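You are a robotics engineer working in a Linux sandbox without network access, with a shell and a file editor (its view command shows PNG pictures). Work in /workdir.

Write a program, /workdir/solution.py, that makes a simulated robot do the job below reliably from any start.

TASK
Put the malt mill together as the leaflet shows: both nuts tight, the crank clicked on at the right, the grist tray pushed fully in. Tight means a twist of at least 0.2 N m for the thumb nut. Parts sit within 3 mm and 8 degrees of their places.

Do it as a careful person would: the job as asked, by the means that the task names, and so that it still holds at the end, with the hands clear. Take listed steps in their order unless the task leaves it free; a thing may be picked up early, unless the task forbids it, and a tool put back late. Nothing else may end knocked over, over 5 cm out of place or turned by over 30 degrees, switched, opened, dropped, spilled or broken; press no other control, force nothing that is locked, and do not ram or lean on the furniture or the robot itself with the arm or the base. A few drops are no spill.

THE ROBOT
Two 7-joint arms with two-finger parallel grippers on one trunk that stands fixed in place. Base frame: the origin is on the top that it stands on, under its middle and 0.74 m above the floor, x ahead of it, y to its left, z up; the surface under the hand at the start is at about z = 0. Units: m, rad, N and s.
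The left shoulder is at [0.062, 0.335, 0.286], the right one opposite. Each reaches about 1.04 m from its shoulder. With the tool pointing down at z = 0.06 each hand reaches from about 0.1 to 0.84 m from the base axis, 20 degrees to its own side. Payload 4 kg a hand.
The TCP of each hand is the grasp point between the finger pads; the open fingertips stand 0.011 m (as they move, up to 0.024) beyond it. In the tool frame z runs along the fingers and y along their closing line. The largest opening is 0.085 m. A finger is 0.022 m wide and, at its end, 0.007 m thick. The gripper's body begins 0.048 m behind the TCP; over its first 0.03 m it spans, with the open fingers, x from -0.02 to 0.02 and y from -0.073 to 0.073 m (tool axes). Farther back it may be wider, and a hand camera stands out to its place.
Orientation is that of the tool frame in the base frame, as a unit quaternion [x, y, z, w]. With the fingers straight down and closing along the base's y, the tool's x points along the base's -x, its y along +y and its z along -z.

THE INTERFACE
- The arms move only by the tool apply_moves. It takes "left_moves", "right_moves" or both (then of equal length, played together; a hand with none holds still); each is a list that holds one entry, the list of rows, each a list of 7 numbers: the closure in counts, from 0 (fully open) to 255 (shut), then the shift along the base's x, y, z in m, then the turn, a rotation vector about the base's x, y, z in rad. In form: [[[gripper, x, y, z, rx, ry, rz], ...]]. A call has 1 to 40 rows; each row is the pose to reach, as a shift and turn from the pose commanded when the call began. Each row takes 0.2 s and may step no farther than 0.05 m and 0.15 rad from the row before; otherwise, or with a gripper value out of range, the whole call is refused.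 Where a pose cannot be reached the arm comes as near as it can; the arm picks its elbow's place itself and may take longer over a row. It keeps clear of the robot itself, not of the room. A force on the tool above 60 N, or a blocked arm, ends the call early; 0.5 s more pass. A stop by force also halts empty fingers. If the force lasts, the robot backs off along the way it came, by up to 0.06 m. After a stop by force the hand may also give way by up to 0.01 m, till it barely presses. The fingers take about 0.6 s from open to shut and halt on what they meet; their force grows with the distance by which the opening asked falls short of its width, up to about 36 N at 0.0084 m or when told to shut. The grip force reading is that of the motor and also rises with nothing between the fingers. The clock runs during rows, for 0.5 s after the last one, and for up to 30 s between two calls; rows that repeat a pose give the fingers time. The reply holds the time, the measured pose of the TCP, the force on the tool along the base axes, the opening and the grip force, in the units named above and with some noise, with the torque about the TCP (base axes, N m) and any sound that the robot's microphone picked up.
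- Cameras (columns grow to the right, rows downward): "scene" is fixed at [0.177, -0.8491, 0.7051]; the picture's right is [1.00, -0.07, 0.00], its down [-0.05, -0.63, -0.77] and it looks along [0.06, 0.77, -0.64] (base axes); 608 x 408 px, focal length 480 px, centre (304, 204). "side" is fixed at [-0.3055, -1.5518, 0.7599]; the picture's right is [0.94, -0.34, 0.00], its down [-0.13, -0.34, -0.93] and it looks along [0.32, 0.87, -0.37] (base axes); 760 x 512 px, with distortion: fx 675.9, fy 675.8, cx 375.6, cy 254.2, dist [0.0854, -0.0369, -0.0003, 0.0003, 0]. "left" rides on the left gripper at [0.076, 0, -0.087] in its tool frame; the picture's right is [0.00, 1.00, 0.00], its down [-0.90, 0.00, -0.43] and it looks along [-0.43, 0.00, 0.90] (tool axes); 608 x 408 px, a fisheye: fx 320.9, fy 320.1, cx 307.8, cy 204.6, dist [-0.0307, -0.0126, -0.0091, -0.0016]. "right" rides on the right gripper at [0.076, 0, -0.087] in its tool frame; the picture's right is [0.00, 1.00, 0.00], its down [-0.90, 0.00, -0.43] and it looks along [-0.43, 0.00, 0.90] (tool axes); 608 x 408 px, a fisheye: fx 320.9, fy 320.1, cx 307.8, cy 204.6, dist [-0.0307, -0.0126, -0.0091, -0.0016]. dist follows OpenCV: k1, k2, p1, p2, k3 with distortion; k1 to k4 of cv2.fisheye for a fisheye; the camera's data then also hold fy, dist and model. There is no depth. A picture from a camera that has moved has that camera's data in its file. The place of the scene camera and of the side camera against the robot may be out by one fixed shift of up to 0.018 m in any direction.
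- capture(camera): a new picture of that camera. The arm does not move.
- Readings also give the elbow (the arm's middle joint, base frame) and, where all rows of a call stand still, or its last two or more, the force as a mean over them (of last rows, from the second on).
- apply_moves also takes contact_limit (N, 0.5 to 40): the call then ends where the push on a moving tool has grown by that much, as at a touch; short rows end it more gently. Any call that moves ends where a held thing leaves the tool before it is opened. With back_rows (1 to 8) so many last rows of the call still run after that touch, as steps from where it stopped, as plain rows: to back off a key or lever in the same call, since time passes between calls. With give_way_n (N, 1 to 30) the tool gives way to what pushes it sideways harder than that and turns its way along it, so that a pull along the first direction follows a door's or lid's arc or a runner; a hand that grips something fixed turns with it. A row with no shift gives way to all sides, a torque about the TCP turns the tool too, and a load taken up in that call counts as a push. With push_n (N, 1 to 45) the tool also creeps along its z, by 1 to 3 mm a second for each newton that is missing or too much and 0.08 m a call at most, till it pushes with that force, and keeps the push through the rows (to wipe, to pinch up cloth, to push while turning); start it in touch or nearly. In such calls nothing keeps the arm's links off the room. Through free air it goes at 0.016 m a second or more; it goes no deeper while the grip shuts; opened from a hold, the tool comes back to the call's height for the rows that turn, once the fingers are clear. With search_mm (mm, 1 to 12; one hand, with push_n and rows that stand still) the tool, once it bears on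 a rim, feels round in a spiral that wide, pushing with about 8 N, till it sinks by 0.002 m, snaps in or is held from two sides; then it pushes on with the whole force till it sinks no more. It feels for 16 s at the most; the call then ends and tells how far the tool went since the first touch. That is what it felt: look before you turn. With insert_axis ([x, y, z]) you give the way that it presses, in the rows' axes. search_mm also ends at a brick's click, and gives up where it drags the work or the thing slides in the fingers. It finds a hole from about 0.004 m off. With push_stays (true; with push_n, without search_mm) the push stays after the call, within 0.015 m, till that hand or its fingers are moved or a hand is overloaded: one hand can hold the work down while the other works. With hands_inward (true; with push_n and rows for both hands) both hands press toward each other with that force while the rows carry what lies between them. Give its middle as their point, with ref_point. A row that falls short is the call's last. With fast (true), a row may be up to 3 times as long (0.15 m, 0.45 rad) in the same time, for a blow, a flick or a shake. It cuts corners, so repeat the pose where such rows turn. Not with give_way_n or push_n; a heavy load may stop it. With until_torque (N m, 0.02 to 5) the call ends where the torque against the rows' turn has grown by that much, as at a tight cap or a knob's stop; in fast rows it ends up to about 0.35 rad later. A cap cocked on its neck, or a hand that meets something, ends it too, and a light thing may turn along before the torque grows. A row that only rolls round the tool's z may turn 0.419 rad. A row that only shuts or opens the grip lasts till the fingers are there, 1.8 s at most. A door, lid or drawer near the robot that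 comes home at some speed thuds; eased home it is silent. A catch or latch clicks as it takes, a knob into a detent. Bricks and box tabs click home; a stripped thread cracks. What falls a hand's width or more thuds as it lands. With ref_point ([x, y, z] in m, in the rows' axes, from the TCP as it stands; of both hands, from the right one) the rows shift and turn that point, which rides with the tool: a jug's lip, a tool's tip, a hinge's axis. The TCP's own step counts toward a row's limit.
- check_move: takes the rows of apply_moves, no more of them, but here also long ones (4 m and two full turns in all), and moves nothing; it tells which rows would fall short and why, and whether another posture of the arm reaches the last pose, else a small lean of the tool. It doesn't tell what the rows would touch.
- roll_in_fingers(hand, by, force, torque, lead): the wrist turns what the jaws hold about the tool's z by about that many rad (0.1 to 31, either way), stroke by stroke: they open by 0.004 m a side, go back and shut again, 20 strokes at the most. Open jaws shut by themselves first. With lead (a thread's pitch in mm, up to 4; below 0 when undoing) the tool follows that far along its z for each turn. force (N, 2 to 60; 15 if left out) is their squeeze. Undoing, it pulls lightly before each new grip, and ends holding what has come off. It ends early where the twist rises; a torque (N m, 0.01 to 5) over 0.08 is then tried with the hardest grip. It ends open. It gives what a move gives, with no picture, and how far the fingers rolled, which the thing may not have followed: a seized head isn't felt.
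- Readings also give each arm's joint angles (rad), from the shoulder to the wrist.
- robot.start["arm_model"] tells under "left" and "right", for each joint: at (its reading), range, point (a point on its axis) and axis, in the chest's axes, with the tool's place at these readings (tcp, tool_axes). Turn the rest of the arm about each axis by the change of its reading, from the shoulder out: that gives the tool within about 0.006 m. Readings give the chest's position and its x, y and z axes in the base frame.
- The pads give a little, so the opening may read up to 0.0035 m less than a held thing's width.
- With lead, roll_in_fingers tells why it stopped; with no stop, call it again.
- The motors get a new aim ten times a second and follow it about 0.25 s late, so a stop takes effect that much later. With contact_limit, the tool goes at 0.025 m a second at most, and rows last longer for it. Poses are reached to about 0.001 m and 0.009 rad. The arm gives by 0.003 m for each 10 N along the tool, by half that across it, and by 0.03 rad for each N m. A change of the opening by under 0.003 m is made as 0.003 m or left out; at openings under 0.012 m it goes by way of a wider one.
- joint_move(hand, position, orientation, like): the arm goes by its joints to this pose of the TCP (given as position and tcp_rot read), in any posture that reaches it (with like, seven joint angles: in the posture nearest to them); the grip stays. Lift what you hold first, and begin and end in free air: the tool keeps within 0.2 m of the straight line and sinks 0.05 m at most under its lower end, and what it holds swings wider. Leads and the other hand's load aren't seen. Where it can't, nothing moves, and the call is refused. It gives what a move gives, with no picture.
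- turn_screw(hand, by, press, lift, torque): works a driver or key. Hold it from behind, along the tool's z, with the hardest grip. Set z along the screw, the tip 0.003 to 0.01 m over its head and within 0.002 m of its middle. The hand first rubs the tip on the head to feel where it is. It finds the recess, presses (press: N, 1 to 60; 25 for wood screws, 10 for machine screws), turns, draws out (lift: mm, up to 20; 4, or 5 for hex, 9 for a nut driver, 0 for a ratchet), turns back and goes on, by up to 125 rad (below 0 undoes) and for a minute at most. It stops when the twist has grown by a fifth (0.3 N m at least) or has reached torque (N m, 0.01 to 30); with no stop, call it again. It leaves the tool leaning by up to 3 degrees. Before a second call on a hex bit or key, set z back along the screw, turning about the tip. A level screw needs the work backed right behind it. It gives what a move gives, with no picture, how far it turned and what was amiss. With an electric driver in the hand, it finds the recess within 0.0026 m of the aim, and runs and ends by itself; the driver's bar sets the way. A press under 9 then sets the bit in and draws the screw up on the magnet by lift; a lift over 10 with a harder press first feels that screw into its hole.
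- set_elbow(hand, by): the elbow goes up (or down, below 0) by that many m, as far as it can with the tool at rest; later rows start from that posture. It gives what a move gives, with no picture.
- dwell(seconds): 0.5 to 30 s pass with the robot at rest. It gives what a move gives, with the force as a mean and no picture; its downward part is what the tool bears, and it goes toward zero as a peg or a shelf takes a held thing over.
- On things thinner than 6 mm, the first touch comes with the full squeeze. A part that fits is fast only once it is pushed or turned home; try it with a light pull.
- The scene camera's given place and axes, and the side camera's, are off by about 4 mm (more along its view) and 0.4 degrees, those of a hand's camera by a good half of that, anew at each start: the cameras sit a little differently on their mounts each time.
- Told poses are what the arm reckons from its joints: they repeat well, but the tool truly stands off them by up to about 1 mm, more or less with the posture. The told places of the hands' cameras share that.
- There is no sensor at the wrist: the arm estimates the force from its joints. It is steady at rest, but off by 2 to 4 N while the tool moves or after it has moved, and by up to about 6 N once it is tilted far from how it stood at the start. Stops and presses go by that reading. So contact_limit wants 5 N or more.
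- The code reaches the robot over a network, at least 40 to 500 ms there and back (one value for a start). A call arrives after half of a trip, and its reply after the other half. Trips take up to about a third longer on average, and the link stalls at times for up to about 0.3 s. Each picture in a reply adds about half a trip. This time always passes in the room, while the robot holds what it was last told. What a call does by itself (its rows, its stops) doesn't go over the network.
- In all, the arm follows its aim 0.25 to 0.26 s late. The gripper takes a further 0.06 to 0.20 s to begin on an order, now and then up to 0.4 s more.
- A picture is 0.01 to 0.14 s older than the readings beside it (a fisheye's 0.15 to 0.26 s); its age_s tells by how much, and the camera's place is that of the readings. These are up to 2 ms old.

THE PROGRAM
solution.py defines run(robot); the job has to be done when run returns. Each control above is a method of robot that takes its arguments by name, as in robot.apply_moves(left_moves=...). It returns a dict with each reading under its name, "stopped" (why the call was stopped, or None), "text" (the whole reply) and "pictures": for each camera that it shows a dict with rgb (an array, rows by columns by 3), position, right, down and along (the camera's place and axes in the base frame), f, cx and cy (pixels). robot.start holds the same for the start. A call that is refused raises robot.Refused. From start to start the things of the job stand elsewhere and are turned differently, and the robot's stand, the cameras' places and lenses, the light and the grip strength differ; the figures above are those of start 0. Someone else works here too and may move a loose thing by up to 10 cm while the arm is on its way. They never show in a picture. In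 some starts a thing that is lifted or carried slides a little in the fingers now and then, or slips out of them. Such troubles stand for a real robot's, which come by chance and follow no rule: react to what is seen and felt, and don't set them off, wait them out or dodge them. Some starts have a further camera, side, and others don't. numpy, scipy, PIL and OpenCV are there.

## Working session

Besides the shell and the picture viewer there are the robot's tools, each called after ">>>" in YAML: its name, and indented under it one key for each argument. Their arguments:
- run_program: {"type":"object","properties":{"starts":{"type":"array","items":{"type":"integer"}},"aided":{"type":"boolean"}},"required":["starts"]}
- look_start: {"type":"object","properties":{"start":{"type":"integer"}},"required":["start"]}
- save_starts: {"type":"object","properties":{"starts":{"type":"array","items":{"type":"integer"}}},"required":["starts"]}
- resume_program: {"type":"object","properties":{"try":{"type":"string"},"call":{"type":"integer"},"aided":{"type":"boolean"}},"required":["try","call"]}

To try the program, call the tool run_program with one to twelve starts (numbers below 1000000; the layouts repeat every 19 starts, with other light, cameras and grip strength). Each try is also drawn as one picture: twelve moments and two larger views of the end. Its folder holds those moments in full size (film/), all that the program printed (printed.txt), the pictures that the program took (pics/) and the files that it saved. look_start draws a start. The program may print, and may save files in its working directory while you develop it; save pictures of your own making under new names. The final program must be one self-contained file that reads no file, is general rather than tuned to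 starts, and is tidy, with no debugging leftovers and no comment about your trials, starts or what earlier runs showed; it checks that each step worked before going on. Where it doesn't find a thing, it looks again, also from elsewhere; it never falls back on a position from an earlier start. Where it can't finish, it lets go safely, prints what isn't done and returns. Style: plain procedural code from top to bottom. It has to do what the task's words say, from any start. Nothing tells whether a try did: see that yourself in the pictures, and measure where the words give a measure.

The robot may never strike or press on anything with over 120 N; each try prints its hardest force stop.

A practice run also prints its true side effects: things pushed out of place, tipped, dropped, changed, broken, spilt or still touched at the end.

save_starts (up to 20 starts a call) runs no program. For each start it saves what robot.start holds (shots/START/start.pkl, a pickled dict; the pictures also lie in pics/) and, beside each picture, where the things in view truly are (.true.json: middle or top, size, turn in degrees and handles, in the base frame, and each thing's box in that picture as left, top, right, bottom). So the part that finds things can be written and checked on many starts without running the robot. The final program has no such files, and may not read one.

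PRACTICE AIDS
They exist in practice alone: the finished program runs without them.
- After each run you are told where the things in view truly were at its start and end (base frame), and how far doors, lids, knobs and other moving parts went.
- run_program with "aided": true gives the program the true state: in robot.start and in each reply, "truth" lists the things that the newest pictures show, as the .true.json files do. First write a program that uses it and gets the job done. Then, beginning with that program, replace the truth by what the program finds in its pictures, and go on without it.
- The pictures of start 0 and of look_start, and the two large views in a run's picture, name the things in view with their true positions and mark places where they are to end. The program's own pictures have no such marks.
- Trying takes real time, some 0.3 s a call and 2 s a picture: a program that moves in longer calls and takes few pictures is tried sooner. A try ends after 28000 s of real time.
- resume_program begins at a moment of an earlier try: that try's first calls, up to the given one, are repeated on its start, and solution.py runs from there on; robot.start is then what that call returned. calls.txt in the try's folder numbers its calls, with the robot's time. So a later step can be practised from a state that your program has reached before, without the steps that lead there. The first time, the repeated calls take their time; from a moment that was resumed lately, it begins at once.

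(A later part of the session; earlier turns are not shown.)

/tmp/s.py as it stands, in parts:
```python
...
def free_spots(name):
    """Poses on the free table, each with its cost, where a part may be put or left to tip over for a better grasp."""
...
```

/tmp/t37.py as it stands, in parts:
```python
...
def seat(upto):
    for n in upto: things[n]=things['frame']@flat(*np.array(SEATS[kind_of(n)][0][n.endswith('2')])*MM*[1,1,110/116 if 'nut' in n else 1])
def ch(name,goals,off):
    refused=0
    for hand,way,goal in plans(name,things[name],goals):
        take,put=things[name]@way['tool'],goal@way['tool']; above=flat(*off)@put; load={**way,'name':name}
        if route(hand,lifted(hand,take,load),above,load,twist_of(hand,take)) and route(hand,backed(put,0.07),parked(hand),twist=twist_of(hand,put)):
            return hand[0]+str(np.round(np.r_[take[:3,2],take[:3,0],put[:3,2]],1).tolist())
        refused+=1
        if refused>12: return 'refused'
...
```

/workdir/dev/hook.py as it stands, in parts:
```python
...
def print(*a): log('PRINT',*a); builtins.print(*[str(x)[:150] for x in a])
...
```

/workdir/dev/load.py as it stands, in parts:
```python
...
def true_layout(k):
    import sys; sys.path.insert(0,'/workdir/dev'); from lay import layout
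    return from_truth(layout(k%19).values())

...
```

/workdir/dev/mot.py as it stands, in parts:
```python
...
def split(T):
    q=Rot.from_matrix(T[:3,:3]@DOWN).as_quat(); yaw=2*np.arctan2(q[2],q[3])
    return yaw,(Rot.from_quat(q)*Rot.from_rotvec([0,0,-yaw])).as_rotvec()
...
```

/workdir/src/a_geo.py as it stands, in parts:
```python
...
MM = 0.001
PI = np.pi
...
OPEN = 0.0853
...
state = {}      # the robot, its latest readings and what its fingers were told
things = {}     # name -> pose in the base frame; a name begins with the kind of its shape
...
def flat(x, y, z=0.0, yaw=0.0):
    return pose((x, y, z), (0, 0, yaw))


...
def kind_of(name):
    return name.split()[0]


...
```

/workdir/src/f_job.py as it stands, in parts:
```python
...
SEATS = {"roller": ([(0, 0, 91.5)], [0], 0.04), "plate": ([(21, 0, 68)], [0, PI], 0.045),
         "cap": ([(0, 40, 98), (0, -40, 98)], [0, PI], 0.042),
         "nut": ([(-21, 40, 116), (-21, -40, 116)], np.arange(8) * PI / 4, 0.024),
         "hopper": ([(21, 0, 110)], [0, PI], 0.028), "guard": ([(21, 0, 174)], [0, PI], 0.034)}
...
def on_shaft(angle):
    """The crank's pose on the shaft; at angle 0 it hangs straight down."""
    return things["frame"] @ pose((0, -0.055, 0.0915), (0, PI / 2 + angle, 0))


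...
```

```bash
cd /workdir; for r in runs/039_start217 runs/039_start198 runs/036_start179 runs/032_start160; do echo == $r; grep -A7 "choose cap" $r/log.txt | grep -v "fit frame" | cut -c1-170 | head -18; done
```

```text
== runs/039_start217
  choose cap 1 of 4 cpu 1.0 checks 2 ('left', 'lean', 0, 0, 'to', '(297.2,59.2,98.0)', 0)
  pick t175.3 cap 1 left cost 0.0 w62
    fit cap 1 v[18] b0.73 d(0.0,-1.4,0.0) r(0.0,0.0,0.0) at(263.9,-111.0,0.0)
    apply t187.1 l p(264.2,-111.4,21.1) F[-0.8, -0.2, 0.9] w76.5 q[ 0.8  0.9 -0.5  1.7  0.6  0.7 -0.1] {} 
    width 0.062 grip 35.8
  bring t190.3 left
    fit cap 1 v[19] m0.70 d(-0.7,-0.4,0.8) r(0.0,-0.9,0.1) at(297.3,59.8,139.3)
--
  choose cap 2 of 2 cpu 0.9 checks 2 ('left', 'lean', 0, 0, 'to', '(297.2,-20.8,98.0)', 0)
  pick t204.3 cap 2 left cost 0.0 w62
    fit cap 2 v[21] b0.81 d(-0.8,-2.4,0.0) r(0.0,0.0,0.3) at(131.5,15.1,0.0)
    apply t214.7 l p(131.7,15.1,20.5) F[-0.9, 0.3, 1.1] w76.5 q[ 1.   0.7 -0.4  2.3  0.7  0.4 -0.2] {} 
    width 0.062 grip 35.5
  bring t218.1 left
    fit cap 2 v[22] m0.66 d(-0.3,-0.0,0.8) r(0.0,-0.7,0.1) at(297.5,-20.5,139.8)
== runs/039_start198
  choose cap 1 of 4 cpu 1.0 checks 2 ('left', 'lean', 0, 0, 'to', '(296.8,61.1,98.0)', 0)
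  pick t184.7 cap 1 left cost 0.0 w62
    fit cap 1 v[18] b0.74 d(-0.5,0.4,0.0) r(0.0,0.0,-0.2) at(263.5,-108.4,0.0)
    apply t197.7 l p(263.6,-108.5,21.2) F[-0.9, 1.8, 0.1] w76.3 q[ 0.8  0.8 -0.5  1.7  0.5  0.7 -0.1] {} 
    width 0.062 grip 41.4
  bring t201.3 left
    fit cap 1 v[19] m0.71 d(0.2,0.1,0.5) r(-0.1,-0.8,0.1) at(296.1,61.2,139.9)
--
  choose cap 2 of 2 cpu 0.8 checks 2 ('left', 'lean', 0, 0, 'to', '(296.8,-18.9,98.0)', 0)
  pick t216.1 cap 2 left cost 0.0 w62
    fit cap 2 v[21] b0.70 d(-0.5,0.2,0.0) r(0.0,0.0,-0.1) at(131.1,17.6,0.0)
    apply t227.0 l p(131.5,17.6,20.9) F[1.7, 1.6, 1.1] w76.3 q[ 1.   0.6 -0.4  2.3  0.7  0.4 -0.2] {} 
    width 0.062 grip 41.8
  bring t230.6 left
    fit cap 2 v[22] m0.68 d(-0.3,-0.0,0.2) r(-0.2,-1.8,0.2) at(296.0,-18.4,139.8)
== runs/036_start179
  choose cap 1 of 4 cpu 0.9 checks 2 ('left', 'lean', 0, 0, 'to', '(297.8,59.9,98.0)', 0)
  pick t170.7 cap 1 left cost 0.0 w62
    fit cap 1 v[18] b0.74 d(0.2,0.4,0.0) r(0.0,0.0,0.3) at(132.0,16.1,0.0)
    apply t181.0 l p(132.1,16.1,20.9) F[0.1, 1.3, 2.4] w76.4 q[ 1.   0.6 -0.4  2.3  0.7  0.4 -0.2] {} 
    width 0.0619 grip 38.3
  bring t184.1 left
    fit cap 1 v[19] m0.66 d(0.1,-0.6,0.6) r(0.2,-0.9,0.1) at(298.1,60.1,138.8)
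--
  choose cap 2 of 2 cpu 0.6 checks 2 ('left', 'lean', 0, 0, 'to', '(297.8,-20.1,98.0)', 0)
  pick t196.3 cap 2 left cost 0.0 w62
    fit cap 2 v[21] b0.75 d(0.9,0.4,0.0) r(0.0,0.0,0.1) at(264.5,-110.5,0.0)
    apply t205.6 l p(264.6,-111.0,20.6) F[0.3, 0.6, 1.2] w76.4 q[ 0.8  0.9 -0.5  1.7  0.5  0.7 -0.1] {} 
    width 0.0619 grip 37.8
  bring t208.6 left
    fit cap 2 v[22] m0.69 d(-0.2,-1.0,0.6) r(0.2,-1.5,0.2) at(298.8,-19.2,139.2)
== runs/032_start160
  choose cap 1 of 4 cpu 0.9 checks 2 ('left', 'lean', 0, 0, 'to', '(297.0,59.6,98.0)', 0)
  pick t169.1 cap 1 left cost 0.0 w62
    fit cap 1 v[18] b0.70 d(-0.1,-1.1,0.0) r(0.0,0.0,-0.0) at(263.5,-110.6,0.0)
    apply t180.6 l p(264.1,-110.9,20.1) F[-1.1, -0.6, 0.9] w76.4 q[ 0.8  0.9 -0.5  1.7  0.6  0.7 -0.1] {} 
    width 0.0619 grip 30.0
  bring t183.6 left
    fit cap 1 v[19] m0.65 d(-0.1,0.2,1.0) r(0.0,-1.5,-0.0) at(296.7,60.2,138.5)
--
  choose cap 2 of 2 cpu 0.9 checks 2 ('left', 'lean', 0, 0, 'to', '(297.0,-20.4,98.0)', 0)
  pick t197.2 cap 2 left cost 0.0 w62
    fit cap 2 v[21] b0.69 d(-0.3,-0.5,0.0) r(0.0,0.0,0.1) at(131.3,16.0,0.0)
    apply t207.0 l p(131.5,15.6,20.2) F[-0.2, 0.1, 2.0] w76.4 q[ 1.   0.7 -0.4  2.3  0.7  0.4 -0.2] {} 
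    width 0.0619 grip 29.6
  bring t210.2 left
    fit cap 2 v[22] m0.64 d(-0.0,0.3,0.9) r(-0.2,-0.7,0.2) at(296.7,-20.0,138.8)
```

```bash
cd /workdir; cat > /tmp/t39.py <<'EOF'
exec(open('/tmp/t37.py').read().split('NEW=')[0])
def plan(name,goals,off):
    r=ch(name,goals,off)
    if r and r!='refused': return r[0]
    was=things[name]
    for spot,_ in sorted(free_spots(name),key=lambda s:s[1])[:14]:
        things[name]=spot; r=ch(name,goals,off)
        if r and r!='refused': things[name]=was; return 'relay-'+r[0]
    things[name]=was; return 'NONE'
for arg in sys.argv[1:]:
    k,fx,fy=map(float,arg.split(',')); things.clear(); L=true_layout(int(k)); S=flat(fx-L['frame'][0,3],fy-L['frame'][1,3])
    things.update({n:T if n=='trunk' else S@T for n,T in L.items()}); things['pipework']=things['frame']
    state.update(busy='right',load=None,readings={'left_width':OPEN,'right_width':OPEN}); r={}
    for n in ['roller','plate','cap 1','cap 2','nut 1','nut 2','hopper','guard']:
        places,yaws,height=SEATS[kind_of(n)]
        r[n]=plan(n,[(things['frame']@flat(*np.array(places[n.endswith('2')])*MM,y),0) for y in yaws],height*Z); seat([n])
    r['crank']=plan('crank',[(on_shaft(l+a),abs(a)/2) for l,a in product((PI/2,-PI/2),(0,0.2,-0.2))],-0.032*Y); things['crank']=on_shaft(0)
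    st=0.072 if fx>0.37 else 0.065
    r['tray']=plan('tray',[(things['frame']@flat(st-0.099,0,0.013),0)],-st*X)
    print(arg,r,flush=True)
EOF
(timeout 570 python3 /tmp/t39.py 8,0.297,-0.08 8,0.297,0.07 7,0.347,0.07 0,0.397,-0.08 1,0.447,0.02 & timeout 570 python3 /tmp/t39.py 8,0.297,-0.03 12,0.297,0.02 12,0.347,-0.03 1,0.397,0.12 10,0.347,-0.13; wait)
```

```text
8,0.297,-0.08 {'roller': 'r', 'plate': 'l', 'cap 1': 'l', 'cap 2': 'l', 'nut 1': 'r', 'nut 2': 'r', 'hopper': 'r', 'guard': 'r', 'crank': 'r', 'tray': 'relay-r'}
8,0.297,-0.03 {'roller': 'r', 'plate': 'l', 'cap 1': 'r', 'cap 2': 'l', 'nut 1': 'r', 'nut 2': 'r', 'hopper': 'r', 'guard': 'r', 'crank': 'r', 'tray': 'relay-r'}
8,0.297,0.07 {'roller': 'r', 'plate': 'r', 'cap 1': 'r', 'cap 2': 'r', 'nut 1': 'r', 'nut 2': 'r', 'hopper': 'l', 'guard': 'r', 'crank': 'l', 'tray': 'relay-l'}
12,0.297,0.02 {'roller': 'r', 'plate': 'l', 'cap 1': 'r', 'cap 2': 'r', 'nut 1': 'r', 'nut 2': 'r', 'hopper': 'l', 'guard': 'r', 'crank': 'l', 'tray': 'r'}
7,0.347,0.07 {'roller': 'r', 'plate': 'r', 'cap 1': 'l', 'cap 2': 'r', 'nut 1': 'r', 'nut 2': 'r', 'hopper': 'l', 'guard': 'r', 'crank': 'r', 'tray': 'l'}
12,0.347,-0.03 {'roller': 'r', 'plate': 'l', 'cap 1': 'r', 'cap 2': 'r', 'nut 1': 'r', 'nut 2': 'r', 'hopper': 'l', 'guard': 'r', 'crank': 'r', 'tray': 'r'}
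1,0.397,0.12 {'roller': 'r', 'plate': 'r', 'cap 1': 'r', 'cap 2': 'r', 'nut 1': 'r', 'nut 2': 'r', 'hopper': 'l', 'guard': 'r', 'crank': 'l', 'tray': 'r'}
0,0.397,-0.08 {'roller': 'r', 'plate': 'l', 'cap 1': 'l', 'cap 2': 'r', 'nut 1': 'r', 'nut 2': 'r', 'hopper': 'l', 'guard': 'r', 'crank': 'r', 'tray': 'relay-r'}
10,0.347,-0.13 {'roller': 'r', 'plate': 'l', 'cap 1': 'r', 'cap 2': 'r', 'nut 1': 'r', 'nut 2': 'l', 'hopper': 'r', 'guard': 'r', 'crank': 'r', 'tray': 'relay-l'}
1,0.447,0.02 {'roller': 'r', 'plate': 'r', 'cap 1': 'r', 'cap 2': 'r', 'nut 1': 'r', 'nut 2': 'r', 'hopper': 'l', 'guard': 'r', 'crank': 'r', 'tray': 'r'}
```

```bash
cd /workdir; cat src/*.py > solution.py; python3 -m py_compile solution.py && awk 'length>120' solution.py | wc -l; wc -l solution.py; cp solution.py dev/solution_049.py; diff dev/solution_047.py solution.py; python3 -c "print([(s,s%19) for s in (274,293,312,259,276,284,254,252,253,256,278,303)])"
```

```text
0
1618 solution.py
155c155,156
<               + [rod("z", 0, 0, (0, 50), (150, 50), sides=12)], []),
---
>               + [rod("z", 0, 0, (0, 50), (55, 50), sides=12), box(-90, 75, -28, 28, 55, 102),
>                  np.vstack([circle("z", 0, 0, 100, 16), circle("z", -55, 0, 300, 16)])], []),
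311,312c312,316
< def arc(hand, A, B, twist):
<     """A swing about the shoulder, which keeps the last joint inside its range."""
---
> def arc(hand, A, B, twist, tuck=0.0):
>     """A swing about the shoulder, which keeps the last joint inside its range; halfway the arm is drawn in by tuck."""
>     def between(share):
>         return from_polar(hand, *(a + (b - a) * share - [0, tuck * np.sin(PI * share), 0, 0, 0, 0]))
> 
314c318
<     coarse = [from_polar(hand, *(a + (b - a) * f)) for f in np.linspace(0, 1, 11)]
---
>     coarse = [between(share) for share in np.linspace(0, 1, 11)]
317c321
<     return [from_polar(hand, *(a + (b - a) * f)) for f in fractions(steps)]
---
>     return [between(share) for share in fractions(steps)]
369c373
< def route(hand, A, B, load=None, twist=0.0):
---
> def route(hand, A, B, load=None, twist=0.0, tuck=0.0):
382c386
<     across = [A] + arc(hand, A, raised(B, bottom(A) - bottom(B)), twist)
---
>     across = [A] + arc(hand, A, raised(B, bottom(A) - bottom(B)), twist, tuck)
435c439,440
<     poses = route(hand, tool(hand), T, state["load"], twist_now(hand))
---
>     routes = (route(hand, tool(hand), T, state["load"], twist_now(hand), tuck) for tuck in (0, 0.05, -0.05, 0.11))
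>     poses = next(filter(None, routes), None)
1505,1507c1510,1513
<     """Set the tray into the frame's opening."""
<     off = -0.072 * things["frame"][:3, 0]
<     hand, goal = take(name, [(things["frame"] @ flat(-0.027, 0, 0.013), 0)], off)
---
>     """Set the tray into the frame's opening; less deep where the mill is too near for the hand to lean back."""
>     stroke = 0.072 if things["frame"][0, 3] > 0.37 else 0.065
>     off = -stroke * things["frame"][:3, 0]
>     hand, goal = take(name, [(things["frame"] @ flat(stroke - 0.099, 0, 0.013), 0)], off)
1514,1516c1520,1523
<     """Push the tray in with shut fingers till it stops."""
<     hand, way = state["busy"], things["frame"][:3, 0]
<     T = things["frame"] @ aim((-0.0795, 0, 0.016), 0, 0.2) @ flat(0, 0, -fingertip(0))
---
>     """Push the tray in with shut fingers till it stops, leaning away from the hopper on the way."""
>     start, end = (things["frame"] @ aim((x, 0, 0.016), 0, pitch) @ flat(0, 0, -fingertip(0))
>                   for x, pitch in ((-0.1245, 0), (-0.0795, 0.21)))
>     hand = state["busy"]
1518,1520c1525,1527
<     travel(hand, flat(*-0.045 * way) @ T)
<     short = push(hand, T, way, limit=12)
<     move(hand, flat(-0.04, 0, 0.03) @ T, 0.02)
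---
>     travel(hand, start)
>     short = push(hand, end, things["frame"][:3, 0], limit=12)
>     move(hand, flat(-0.035, 0, 0.04) @ end, 0.02)
[(274, 8), (293, 8), (312, 8), (259, 12), (276, 10), (284, 18), (254, 7), (252, 5), (253, 6), (256, 9), (278, 12), (303, 18)]
```

>>> run_program:
  starts: [274,293,312,259,276,284,254,252,253,256,278,303]

```text
start 274: the program ran to its end; ended at 1845 s after 754 calls; force stops 0; side effects: none; picture: runs/049_start274/film.png
truly, at the start (base frame, m): fluted roller middle [0.346, -0.241, 0.023], turned 180.0 degrees; crush plate middle [0.165, -0.11, 0.032], turned -90.0 degrees; bearing cap middle [0.131, 0.016, 0.006], turned 71.0 degrees; bearing cap middle [0.263, -0.11, 0.006], turned 95.0 degrees; hopper middle [0.285, 0.32, 0.042], turned -179.0 degrees; finger guard middle [0.315, 0.213, 0.014], turned 175.0 degrees; grist tray middle [0.281, -0.366, 0.02], turned -92.0 degrees; thumb nut middle [0.191, 0.164, 0.007], turned 42.0 degrees; thumb nut middle [0.16, 0.078, 0.007], turned -142.0 degrees; crank middle [0.245, -0.218, 0.011], turned -21.0 degrees; leaflet middle [0.514, 0.001, 0.133], turned -91.0 degrees; drilled pipe middle [0.292, -0.444, 0.017], turned -90.0 degrees; drilled pipe middle [0.292, -0.494, 0.017], turned -90.0 degrees
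truly, at the end (base frame, m): fluted roller middle [0.297, 0.01, 0.092], turned 0.0 degrees; crush plate middle [0.318, 0.02, 0.096], turned -90.0 degrees; bearing cap middle [0.297, -0.02, 0.104], turned 90.0 degrees; bearing cap middle [0.297, 0.06, 0.104], turned 90.0 degrees; hopper middle [0.318, 0.02, 0.152], turned -90.0 degrees; finger guard middle [0.318, 0.019, 0.188], turned 90.0 degrees; grist tray middle [0.285, 0.021, 0.024], turned -90.0 degrees; thumb nut middle [0.276, -0.02, 0.117], turned 1.0 degrees; thumb nut middle [0.276, 0.06, 0.117], turned 176.0 degrees; crank middle [0.297, -0.067, 0.062], turned 179.0 degrees; drilled pipe middle [0.292, -0.544, 0.017], turned -90.0 degrees; stop end middle [0.17, -0.545, 0.019], turned -90.0 degrees; drilled pipe middle [0.292, -0.494, 0.017], turned -90.0 degrees; stop end middle [0.17, -0.495, 0.019], turned -90.0 degrees; four-way tee middle [0.331, -0.72, 0.022], turned -90.0 degrees; drilled pipe middle [0.292, -0.444, 0.017], turned -90.0 degrees
roller: it slipped out of the fingers
roller: it slipped out of the fingers
roller: it slipped out of the fingers
guard: it slipped out of the fingers
guard: it slipped out of the fingers
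guard: it does not sit on its seat
tray: it slipped out of the fingers
The mill is put together.

start 293: the program ran to its end; ended at 845 s after 390 calls; force stops 0; side effects: none; picture: runs/049_start293/film.png
truly, at the start (base frame, m): fluted roller middle [0.346, -0.241, 0.023], turned 180.0 degrees; crush plate middle [0.165, -0.11, 0.032], turned -90.0 degrees; bearing cap middle [0.131, 0.016, 0.006], turned 71.0 degrees; bearing cap middle [0.263, -0.11, 0.006], turned 95.0 degrees; hopper middle [0.285, 0.32, 0.042], turned -179.0 degrees; finger guard middle [0.315, 0.213, 0.014], turned 175.0 degrees; grist tray middle [0.281, -0.366, 0.02], turned -92.0 degrees; thumb nut middle [0.191, 0.164, 0.007], turned 42.0 degrees; thumb nut middle [0.16, 0.078, 0.007], turned -142.0 degrees; crank middle [0.245, -0.218, 0.011], turned -21.0 degrees; leaflet middle [0.514, 0.001, 0.133], turned -91.0 degrees; drilled pipe middle [0.292, -0.444, 0.017], turned -90.0 degrees; drilled pipe middle [0.292, -0.494, 0.017], turned -90.0 degrees
truly, at the end (base frame, m): fluted roller middle [0.297, 0.01, 0.092], turned 180.0 degrees; crush plate middle [0.318, 0.02, 0.096], turned -90.0 degrees; bearing cap middle [0.297, -0.02, 0.104], turned 90.0 degrees; bearing cap middle [0.297, 0.06, 0.104], turned 90.0 degrees; hopper middle [0.318, 0.02, 0.152], turned -90.0 degrees; finger guard middle [0.319, 0.021, 0.188], turned -90.0 degrees; grist tray middle [0.285, 0.019, 0.024], turned -90.0 degrees; thumb nut middle [0.276, -0.02, 0.117], turned -1.0 degrees; thumb nut middle [0.276, 0.06, 0.117], turned 176.0 degrees; crank middle [0.298, -0.067, 0.062], turned 0.0 degrees; drilled pipe middle [0.292, -0.544, 0.017], turned -90.0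 degrees; stop end middle [0.17, -0.545, 0.019], turned -90.0 degrees; drilled pipe middle [0.292, -0.494, 0.017], turned -90.0 degrees; stop end middle [0.17, -0.495, 0.019], turned -90.0 degrees; four-way tee middle [0.331, -0.72, 0.022], turned -90.0 degrees; drilled pipe middle [0.292, -0.444, 0.017], turned -90.0 degrees
The mill is put together.

start 312: the program ran to its end; ended at 963 s after 460 calls; force stops 0; side effects: none; picture: runs/049_start312/film.png
truly, at the start (base frame, m): fluted roller middle [0.346, -0.241, 0.023], turned 180.0 degrees; crush plate middle [0.165, -0.11, 0.032], turned -90.0 degrees; bearing cap middle [0.131, 0.016, 0.006], turned 71.0 degrees; bearing cap middle [0.263, -0.11, 0.006], turned 95.0 degrees; hopper middle [0.285, 0.32, 0.042], turned -179.0 degrees; finger guard middle [0.315, 0.213, 0.014], turned 175.0 degrees; grist tray middle [0.281, -0.366, 0.02], turned -92.0 degrees; thumb nut middle [0.191, 0.164, 0.007], turned 42.0 degrees; thumb nut middle [0.16, 0.078, 0.007], turned -142.0 degrees; crank middle [0.245, -0.218, 0.011], turned -21.0 degrees; leaflet middle [0.514, 0.001, 0.133], turned -91.0 degrees
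truly, at the end (base frame, m): fluted roller middle [0.297, 0.01, 0.092], turned 180.0 degrees; crush plate middle [0.318, 0.02, 0.096], turned -90.0 degrees; bearing cap middle [0.297, -0.02, 0.104], turned 90.0 degrees; bearing cap middle [0.297, 0.06, 0.104], turned 90.0 degrees; hopper middle [0.319, 0.02, 0.152], turned -90.0 degrees; finger guard middle [0.319, 0.021, 0.188], turned -90.0 degrees; grist tray middle [0.285, 0.021, 0.024], turned -90.0 degrees; thumb nut middle [0.276, 0.06, 0.117], turned -1.0 degrees; thumb nut middle [0.276, -0.02, 0.117], turned 176.0 degrees; crank middle [0.298, -0.067, 0.062], turned 0.0 degrees; drilled pipe middle [0.292, -0.544, 0.017], turned -90.0 degrees; stop end middle [0.17, -0.545, 0.019], turned -90.0 degrees; drilled pipe middle [0.292, -0.494, 0.017], turned -90.0 degrees; stop end middle [0.17, -0.495, 0.019], turned -90.0 degrees; four-way tee middle [0.331, -0.72, 0.022], turned -90.0 degrees; drilled pipe middle [0.292, -0.444, 0.017], turned -90.0 degrees
guard: the fingers did not close on it as they should
The mill is put together.

start 259: the program ran to its end; ended at 876 s after 389 calls; force stops 0; side effects: none; picture: runs/049_start259/film.png
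truly, at the start (base frame, m): fluted roller middle [0.396, -0.241, 0.023], turned 180.0 degrees; crush plate middle [0.215, -0.11, 0.032], turned -90.0 degrees; bearing cap middle [0.084, 0.175, 0.006], turned -137.0 degrees; bearing cap middle [0.241, 0.038, 0.006], turned -96.0 degrees; hopper middle [0.443, 0.32, 0.042], turned 137.0 degrees; finger guard middle [0.284, 0.382, 0.014], turned -176.0 degrees; grist tray middle [0.301, -0.335, 0.02], turned 85.0 degrees; thumb nut middle [0.263, 0.225, 0.007], turned 105.0 degrees; thumb nut middle [0.394, 0.167, 0.007], turned -13.0 degrees; crank middle [0.224, -0.226, 0.011], turned -16.0 degrees; leaflet middle [0.557, -0.045, 0.133], turned -89.0 degrees
truly, at the end (base frame, m): fluted roller middle [0.347, 0.01, 0.092], turned 180.0 degrees; crush plate middle [0.368, 0.02, 0.096], turned -90.0 degrees; bearing cap middle [0.347, -0.02, 0.104], turned -90.0 degrees; bearing cap middle [0.347, 0.06, 0.104], turned -90.0 degrees; hopper middle [0.368, 0.021, 0.152], turned 90.0 degrees; finger guard middle [0.368, 0.02, 0.188], turned 90.0 degrees; grist tray middle [0.334, 0.019, 0.024], turned -89.0 degrees; thumb nut middle [0.326, 0.06, 0.117], turned 62.0 degrees; thumb nut middle [0.326, -0.02, 0.117], turned 92.0 degrees; crank middle [0.348, -0.067, 0.062], turned 0.0 degrees; stop end middle [0.22, -0.545, 0.019], turned -90.0 degrees; drilled pipe middle [0.342, -0.544, 0.017], turned -90.0 degrees; stop end middle [0.22, -0.495, 0.019], turned -90.0 degrees; drilled pipe middle [0.342, -0.494, 0.017], turned -90.0 degrees; stop end middle [0.22, -0.445, 0.019], turned -90.0 degrees; drilled pipe middle [0.342, -0.444, 0.017], turned -90.0 degrees
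The mill is put together.

start 276: the program ran to its end; ended at 866 s after 402 calls; force stops 0; side effects: none; picture: runs/049_start276/film.png
truly, at the start (base frame, m): fluted roller middle [0.396, -0.341, 0.023], turned 180.0 degrees; crush plate middle [0.215, -0.21, 0.032], turned -90.0 degrees; bearing cap middle [0.234, 0.322, 0.006], turned -8.0 degrees; bearing cap middle [0.284, -0.031, 0.006], turned 163.0 degrees; hopper middle [0.362, 0.167, 0.042], turned -106.0 degrees; finger guard middle [0.187, 0.09, 0.014], turned -93.0 degrees; grist tray middle [0.525, -0.379, 0.02], turned 172.0 degrees; thumb nut middle [0.403, 0.023, 0.007], turned 149.0 degrees; thumb nut middle [0.207, -0.079, 0.007], turned -155.0 degrees; crank middle [0.286, -0.314, 0.011], turned -39.0 degrees; leaflet middle [0.563, -0.044, 0.133], turned -95.0 degrees
truly, at the end (base frame, m): fluted roller middle [0.347, -0.09, 0.092], turned -180.0 degrees; crush plate middle [0.368, -0.08, 0.096], turned -90.0 degrees; bearing cap middle [0.347, -0.04, 0.104], turned 90.0 degrees; bearing cap middle [0.347, -0.12, 0.104], turned 90.0 degrees; hopper middle [0.369, -0.08, 0.152], turned 90.0 degrees; finger guard middle [0.368, -0.079, 0.188], turned -90.0 degrees; grist tray middle [0.335, -0.08, 0.024], turned -90.0 degrees; thumb nut middle [0.326, -0.04, 0.117], turned 104.0 degrees; thumb nut middle [0.326, -0.12, 0.117], turned 157.0 degrees; crank middle [0.347, -0.167, 0.062], turned 1.0 degrees; stop end middle [0.22, -0.595, 0.019], turned -90.0 degrees; stop end middle [0.22, -0.645, 0.019], turned -90.0 degrees; stop end middle [0.22, -0.545, 0.019], turned -90.0 degrees; drilled pipe middle [0.342, -0.594, 0.017], turned -90.0 degrees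; drilled pipe middle [0.342, -0.644, 0.017], turned -90.0 degrees; drilled pipe middle [0.342, -0.544, 0.017], turned -90.0 degrees
The mill is put together.

start 284: the program ran to its end; ended at 1171 s after 540 calls; force stops 0; side effects: none; picture: runs/049_start284/film.png
truly, at the start (base frame, m): fluted roller middle [0.396, -0.341, 0.023], turned 180.0 degrees; crush plate middle [0.215, -0.21, 0.032], turned -90.0 degrees; bearing cap middle [0.17, -0.116, 0.006], turned -74.0 degrees; bearing cap middle [0.353, -0.21, 0.006], turned -14.0 degrees; hopper middle [0.474, 0.253, 0.042], turned 120.0 degrees; finger guard middle [0.296, 0.112, 0.014], turned 102.0 degrees; grist tray middle [0.339, -0.451, 0.02], turned -88.0 degrees; thumb nut middle [0.229, -0.035, 0.007], turned -178.0 degrees; thumb nut middle [0.201, 0.061, 0.007], turned -169.0 degrees; crank middle [0.25, -0.32, 0.011], turned 9.0 degrees; leaflet middle [0.571, -0.103, 0.133], turned -91.0 degrees; drilled pipe middle [0.342, -0.544, 0.017], turned -90.0 degrees; drilled pipe middle [0.342, -0.594, 0.017], turned -90.0 degrees; stop end middle [0.22, -0.545, 0.019], turned -90.0 degrees; drilled pipe middle [0.342, -0.644, 0.017], turned -90.0 degrees; stop end middle [0.22, -0.595, 0.019], turned -90.0 degrees
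truly, at the end (base frame, m): fluted roller middle [0.347, -0.091, 0.092], turned 180.0 degrees; crush plate middle [0.368, -0.08, 0.096], turned -90.0 degrees; bearing cap middle [0.347, -0.121, 0.104], turned -90.0 degrees; bearing cap middle [0.347, -0.041, 0.104], turned -90.0 degrees; hopper middle [0.368, -0.08, 0.152], turned -89.0 degrees; finger guard middle [0.367, -0.079, 0.188], turned 91.0 degrees; grist tray middle [0.335, -0.081, 0.024], turned -90.0 degrees; thumb nut middle [0.326, -0.04, 0.117], turned 136.0 degrees; thumb nut middle [0.326, -0.12, 0.117], turned 150.0 degrees; crank middle [0.346, -0.168, 0.062], turned 177.0 degrees; stop end middle [0.22, -0.595, 0.019], turned -90.0 degrees; stop end middle [0.22, -0.645, 0.019], turned -90.0 degrees; stop end middle [0.22, -0.545, 0.019], turned -90.0 degrees; drilled pipe middle [0.342, -0.594, 0.017], turned -90.0 degrees; drilled pipe middle [0.342, -0.644, 0.017], turned -90.0 degrees; drilled pipe middle [0.342, -0.544, 0.017], turned -90.0 degrees
nut 2: it slipped out of the fingers
tray: it slipped out of the fingers
tray: it slipped out of the fingers
The mill is put together.

start 254: the program ran to its end; ended at 853 s after 385 calls; force stops 0; side effects: none; picture: runs/049_start254/film.png
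truly, at the start (base frame, m): fluted roller middle [0.396, -0.241, 0.023], turned 180.0 degrees; crush plate middle [0.215, -0.11, 0.032], turned -90.0 degrees; bearing cap middle [0.161, 0.303, 0.006], turned -96.0 degrees; bearing cap middle [0.271, 0.142, 0.006], turned -167.0 degrees; hopper middle [0.491, 0.362, 0.042], turned -39.0 degrees; finger guard middle [0.159, 0.027, 0.014], turned -111.0 degrees; grist tray middle [0.174, -0.34, 0.02], turned -175.0 degrees; thumb nut middle [0.415, 0.131, 0.007], turned 142.0 degrees; thumb nut middle [0.339, 0.145, 0.007], turned -142.0 degrees; crank middle [0.313, -0.105, 0.011], turned 36.0 degrees; leaflet middle [0.578, 0.016, 0.133], turned -89.0 degrees
truly, at the end (base frame, m): fluted roller middle [0.347, 0.01, 0.092], turned 180.0 degrees; crush plate middle [0.368, 0.02, 0.096], turned -90.0 degrees; bearing cap middle [0.347, -0.02, 0.104], turned -90.0 degrees; bearing cap middle [0.347, 0.06, 0.104], turned 90.0 degrees; hopper middle [0.368, 0.02, 0.152], turned 90.0 degrees; finger guard middle [0.368, 0.02, 0.188], turned -90.0 degrees; grist tray middle [0.336, 0.019, 0.024], turned -90.0 degrees; thumb nut middle [0.326, -0.02, 0.117], turned -59.0 degrees; thumb nut middle [0.326, 0.06, 0.117], turned 174.0 degrees; crank middle [0.348, -0.067, 0.062], turned 0.0 degrees; stop end middle [0.22, -0.545, 0.019], turned -90.0 degrees; drilled pipe middle [0.342, -0.544, 0.017], turned -90.0 degrees; stop end middle [0.22, -0.495, 0.019], turned -90.0 degrees; drilled pipe middle [0.342, -0.494, 0.017], turned -90.0 degrees; stop end middle [0.22, -0.445, 0.019], turned -90.0 degrees; drilled pipe middle [0.342, -0.444, 0.017], turned -90.0 degrees
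The mill is put together.

start 252: the program ran to its end; ended at 951 s after 391 calls; force stops 0; side effects: none; picture: runs/049_start252/film.png
truly, at the start (base frame, m): fluted roller middle [0.446, -0.191, 0.023], turned 180.0 degrees; crush plate middle [0.265, -0.06, 0.032], turned -90.0 degrees; bearing cap middle [0.252, 0.063, 0.006], turned -64.0 degrees; bearing cap middle [0.309, 0.143, 0.006], turned 145.0 degrees; hopper middle [0.424, 0.394, 0.042], turned 118.0 degrees; finger guard middle [0.189, 0.316, 0.014], turned -46.0 degrees; grist tray middle [0.251, -0.206, 0.02], turned 106.0 degrees; thumb nut middle [0.303, 0.245, 0.007], turned 168.0 degrees; thumb nut middle [0.454, 0.174, 0.007], turned 70.0 degrees; crank middle [0.396, -0.046, 0.011], turned 8.0 degrees; leaflet middle [0.614, 0.127, 0.133], turned -90.0 degrees
truly, at the end (base frame, m): fluted roller middle [0.397, 0.06, 0.092], turned 180.0 degrees; crush plate middle [0.418, 0.07, 0.096], turned 90.0 degrees; bearing cap middle [0.397, 0.11, 0.104], turned 90.0 degrees; bearing cap middle [0.397, 0.03, 0.104], turned 90.0 degrees; hopper middle [0.418, 0.07, 0.152], turned -90.0 degrees; finger guard middle [0.418, 0.07, 0.188], turned -90.0 degrees; grist tray middle [0.385, 0.069, 0.024], turned -90.0 degrees; thumb nut middle [0.376, 0.11, 0.117], turned 124.0 degrees; thumb nut middle [0.376, 0.03, 0.117], turned -117.0 degrees; crank middle [0.398, -0.017, 0.062], turned 0.0 degrees; stop end middle [0.27, -0.495, 0.019], turned -90.0 degrees; stop end middle [0.27, -0.445, 0.019], turned -90.0 degrees; drilled pipe middle [0.392, -0.494, 0.017], turned -90.0 degrees; four-way tee middle [0.431, -0.67, 0.022], turned -90.0 degrees; stop end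 middle [0.27, -0.395, 0.019], turned -90.0 degrees; drilled pipe middle [0.392, -0.444, 0.017], turned -90.0 degrees
The mill is put together.

start 253: the program ran to its end; ended at 973 s after 410 calls; force stops 0; side effects: none; picture: runs/049_start253/film.png
truly, at the start (base frame, m): fluted roller middle [0.446, -0.241, 0.023], turned 180.0 degrees; crush plate middle [0.265, -0.11, 0.032], turned -90.0 degrees; bearing cap middle [0.391, -0.129, 0.006], turned -101.0 degrees; bearing cap middle [0.147, 0.088, 0.006], turned 159.0 degrees; hopper middle [0.41, 0.218, 0.042], turned -73.0 degrees; finger guard middle [0.408, 0.375, 0.014], turned -79.0 degrees; grist tray middle [0.359, -0.335, 0.02], turned -15.0 degrees; thumb nut middle [0.311, 0.152, 0.007], turned -134.0 degrees; thumb nut middle [0.302, 0.07, 0.007], turned 68.0 degrees; crank middle [0.241, -0.231, 0.011], turned 1.0 degrees; leaflet middle [0.626, -0.03, 0.133], turned -93.0 degrees
truly, at the end (base frame, m): fluted roller middle [0.397, 0.01, 0.092], turned 180.0 degrees; crush plate middle [0.418, 0.02, 0.096], turned -90.0 degrees; bearing cap middle [0.397, 0.06, 0.104], turned -90.0 degrees; bearing cap middle [0.397, -0.019, 0.104], turned -90.0 degrees; hopper middle [0.418, 0.02, 0.152], turned 90.0 degrees; finger guard middle [0.418, 0.02, 0.188], turned -90.0 degrees; grist tray middle [0.385, 0.019, 0.024], turned -89.0 degrees; thumb nut middle [0.376, -0.02, 0.117], turned 179.0 degrees; thumb nut middle [0.376, 0.06, 0.117], turned 18.0 degrees; crank middle [0.397, -0.067, 0.062], turned 180.0 degrees; stop end middle [0.27, -0.545, 0.019], turned -90.0 degrees; stop end middle [0.27, -0.495, 0.019], turned -90.0 degrees; drilled pipe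 middle [0.392, -0.544, 0.017], turned -90.0 degrees; stop end middle [0.27, -0.445, 0.019], turned -90.0 degrees; drilled pipe middle [0.392, -0.494, 0.017], turned -90.0 degrees; drilled pipe middle [0.392, -0.444, 0.017], turned -90.0 degrees
hopper: the fingers did not close on it as they should
The mill is put together.

start 256: the program ran to its end; ended at 937 s after 428 calls; force stops 0; side effects: none; picture: runs/049_start256/film.png
truly, at the start (base frame, m): fluted roller middle [0.446, -0.291, 0.023], turned 180.0 degrees; crush plate middle [0.265, -0.16, 0.032], turned -90.0 degrees; bearing cap middle [0.235, -0.083, 0.006], turned 97.0 degrees; bearing cap middle [0.27, 0.027, 0.006], turned 140.0 degrees; hopper middle [0.535, 0.266, 0.042], turned 122.0 degrees; finger guard middle [0.302, 0.311, 0.014], turned -65.0 degrees; grist tray middle [0.18, -0.355, 0.02], turned 148.0 degrees; thumb nut middle [0.271, 0.14, 0.007], turned 53.0 degrees; thumb nut middle [0.364, 0.093, 0.007], turned 84.0 degrees; crank middle [0.339, -0.22, 0.011], turned -12.0 degrees; leaflet middle [0.608, -0.088, 0.133], turned -86.0 degrees; drilled pipe middle [0.392, -0.494, 0.017], turned -90.0 degrees
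truly, at the end (base frame, m): fluted roller middle [0.397, -0.04, 0.092], turned -180.0 degrees; crush plate middle [0.418, -0.03, 0.096], turned -90.0 degrees; bearing cap middle [0.397, 0.01, 0.104], turned 89.0 degrees; bearing cap middle [0.397, -0.07, 0.104], turned -89.0 degrees; hopper middle [0.418, -0.029, 0.152], turned -90.0 degrees; finger guard middle [0.417, -0.028, 0.188], turned -90.0 degrees; grist tray middle [0.385, -0.03, 0.024], turned -90.0 degrees; thumb nut middle [0.376, 0.01, 0.117], turned 8.0 degrees; thumb nut middle [0.376, -0.07, 0.117], turned -171.0 degrees; crank middle [0.397, -0.117, 0.062], turned 1.0 degrees; stop end middle [0.27, -0.595, 0.019], turned -90.0 degrees; stop end middle [0.27, -0.545, 0.019], turned -90.0 degrees; stop end middle [0.27, -0.495, 0.019], turned -90.0 degrees; drilled pipe middle [0.392, -0.594, 0.017], turned -90.0 degrees; drilled pipe middle [0.392, -0.544, 0.017], turned -90.0 degrees; drilled pipe middle [0.392, -0.494, 0.017], turned -90.0 degrees
crank: the fingers met something on their way down
The mill is put together.

start 278: the program ran to its end; ended at 921 s after 394 calls; force stops 0; side effects: none; picture: runs/049_start278/film.png
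truly, at the start (base frame, m): fluted roller middle [0.396, -0.241, 0.023], turned 180.0 degrees; crush plate middle [0.215, -0.11, 0.032], turned -90.0 degrees; bearing cap middle [0.084, 0.175, 0.006], turned -137.0 degrees; bearing cap middle [0.241, 0.038, 0.006], turned -96.0 degrees; hopper middle [0.443, 0.32, 0.042], turned 137.0 degrees; finger guard middle [0.284, 0.382, 0.014], turned -176.0 degrees; grist tray middle [0.301, -0.335, 0.02], turned 85.0 degrees; thumb nut middle [0.263, 0.225, 0.007], turned 105.0 degrees; thumb nut middle [0.394, 0.167, 0.007], turned -13.0 degrees; crank middle [0.224, -0.226, 0.011], turned -16.0 degrees; leaflet middle [0.557, -0.045, 0.133], turned -89.0 degrees
truly, at the end (base frame, m): fluted roller middle [0.347, 0.01, 0.092], turned 180.0 degrees; crush plate middle [0.368, 0.02, 0.096], turned -90.0 degrees; bearing cap middle [0.347, -0.021, 0.104], turned -90.0 degrees; bearing cap middle [0.347, 0.06, 0.104], turned -90.0 degrees; hopper middle [0.368, 0.02, 0.152], turned 90.0 degrees; finger guard middle [0.369, 0.02, 0.188], turned 90.0 degrees; grist tray middle [0.335, 0.018, 0.024], turned -90.0 degrees; thumb nut middle [0.326, 0.06, 0.117], turned 60.0 degrees; thumb nut middle [0.326, -0.02, 0.117], turned -55.0 degrees; crank middle [0.348, -0.067, 0.062], turned 0.0 degrees; stop end middle [0.22, -0.545, 0.019], turned -90.0 degrees; drilled pipe middle [0.342, -0.544, 0.017], turned -90.0 degrees; stop end middle [0.22, -0.495, 0.019], turned -90.0 degrees; drilled pipe middle [0.342, -0.494, 0.017], turned -90.0 degrees; stop end middle [0.22, -0.445, 0.019], turned -90.0 degrees; drilled pipe middle [0.342, -0.444, 0.017], turned -90.0 degrees
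The mill is put together.

start 303: the program ran to its end; ended at 828 s after 381 calls; force stops 0; side effects: none; picture: runs/049_start303/film.png
truly, at the start (base frame, m): fluted roller middle [0.396, -0.341, 0.023], turned 180.0 degrees; crush plate middle [0.215, -0.21, 0.032], turned -90.0 degrees; bearing cap middle [0.17, -0.116, 0.006], turned -74.0 degrees; bearing cap middle [0.354, -0.21, 0.006], turned -14.0 degrees; hopper middle [0.473, 0.253, 0.042], turned 120.0 degrees; finger guard middle [0.296, 0.112, 0.014], turned 102.0 degrees; grist tray middle [0.339, -0.451, 0.02], turned -88.0 degrees; thumb nut middle [0.229, -0.035, 0.007], turned -178.0 degrees; thumb nut middle [0.201, 0.061, 0.007], turned -169.0 degrees; crank middle [0.25, -0.32, 0.011], turned 9.0 degrees; leaflet middle [0.571, -0.103, 0.133], turned -91.0 degrees; drilled pipe middle [0.342, -0.544, 0.017], turned -90.0 degrees; drilled pipe middle [0.342, -0.594, 0.017], turned -90.0 degrees; drilled pipe middle [0.342, -0.644, 0.017], turned -90.0 degrees; stop end middle [0.22, -0.545, 0.019], turned -90.0 degrees
truly, at the end (base frame, m): fluted roller middle [0.347, -0.09, 0.092], turned -180.0 degrees; crush plate middle [0.368, -0.08, 0.096], turned -90.0 degrees; bearing cap middle [0.347, -0.12, 0.104], turned -90.0 degrees; bearing cap middle [0.346, -0.04, 0.104], turned -90.0 degrees; hopper middle [0.368, -0.079, 0.152], turned -90.0 degrees; finger guard middle [0.369, -0.08, 0.188], turned 90.0 degrees; grist tray middle [0.335, -0.08, 0.024], turned -90.0 degrees; thumb nut middle [0.326, -0.12, 0.117], turned 86.0 degrees; thumb nut middle [0.326, -0.04, 0.117], turned 147.0 degrees; crank middle [0.348, -0.167, 0.062], turned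 0.0 degrees; stop end middle [0.22, -0.595, 0.019], turned -90.0 degrees; stop end middle [0.22, -0.645, 0.019], turned -90.0 degrees; stop end middle [0.22, -0.545, 0.019], turned -90.0 degrees; drilled pipe middle [0.342, -0.594, 0.017], turned -90.0 degrees; drilled pipe middle [0.342, -0.644, 0.017], turned -90.0 degrees; drilled pipe middle [0.342, -0.544, 0.017], turned -90.0 degrees
The mill is put together.
```

```bash
cd /workdir; python3 - <<'EOF'
import cv2,numpy as np,glob
t=[]
for s in (274,293,312,259,276,284,254,252,253,256,278,303):
    im=cv2.imread(f'runs/049_start{s}/film.png')[600:,:640]; im=cv2.resize(im,None,fx=0.75,fy=0.75,interpolation=cv2.INTER_AREA)
    cv2.putText(im,str(s),(20,25),0,0.8,(0,255,0),2); t.append(im)
cv2.imwrite('pics/end049.png',np.vstack([np.hstack(t[i:i+4]) for i in (0,4,8)]))
EOF
```

```text
(no output)
```

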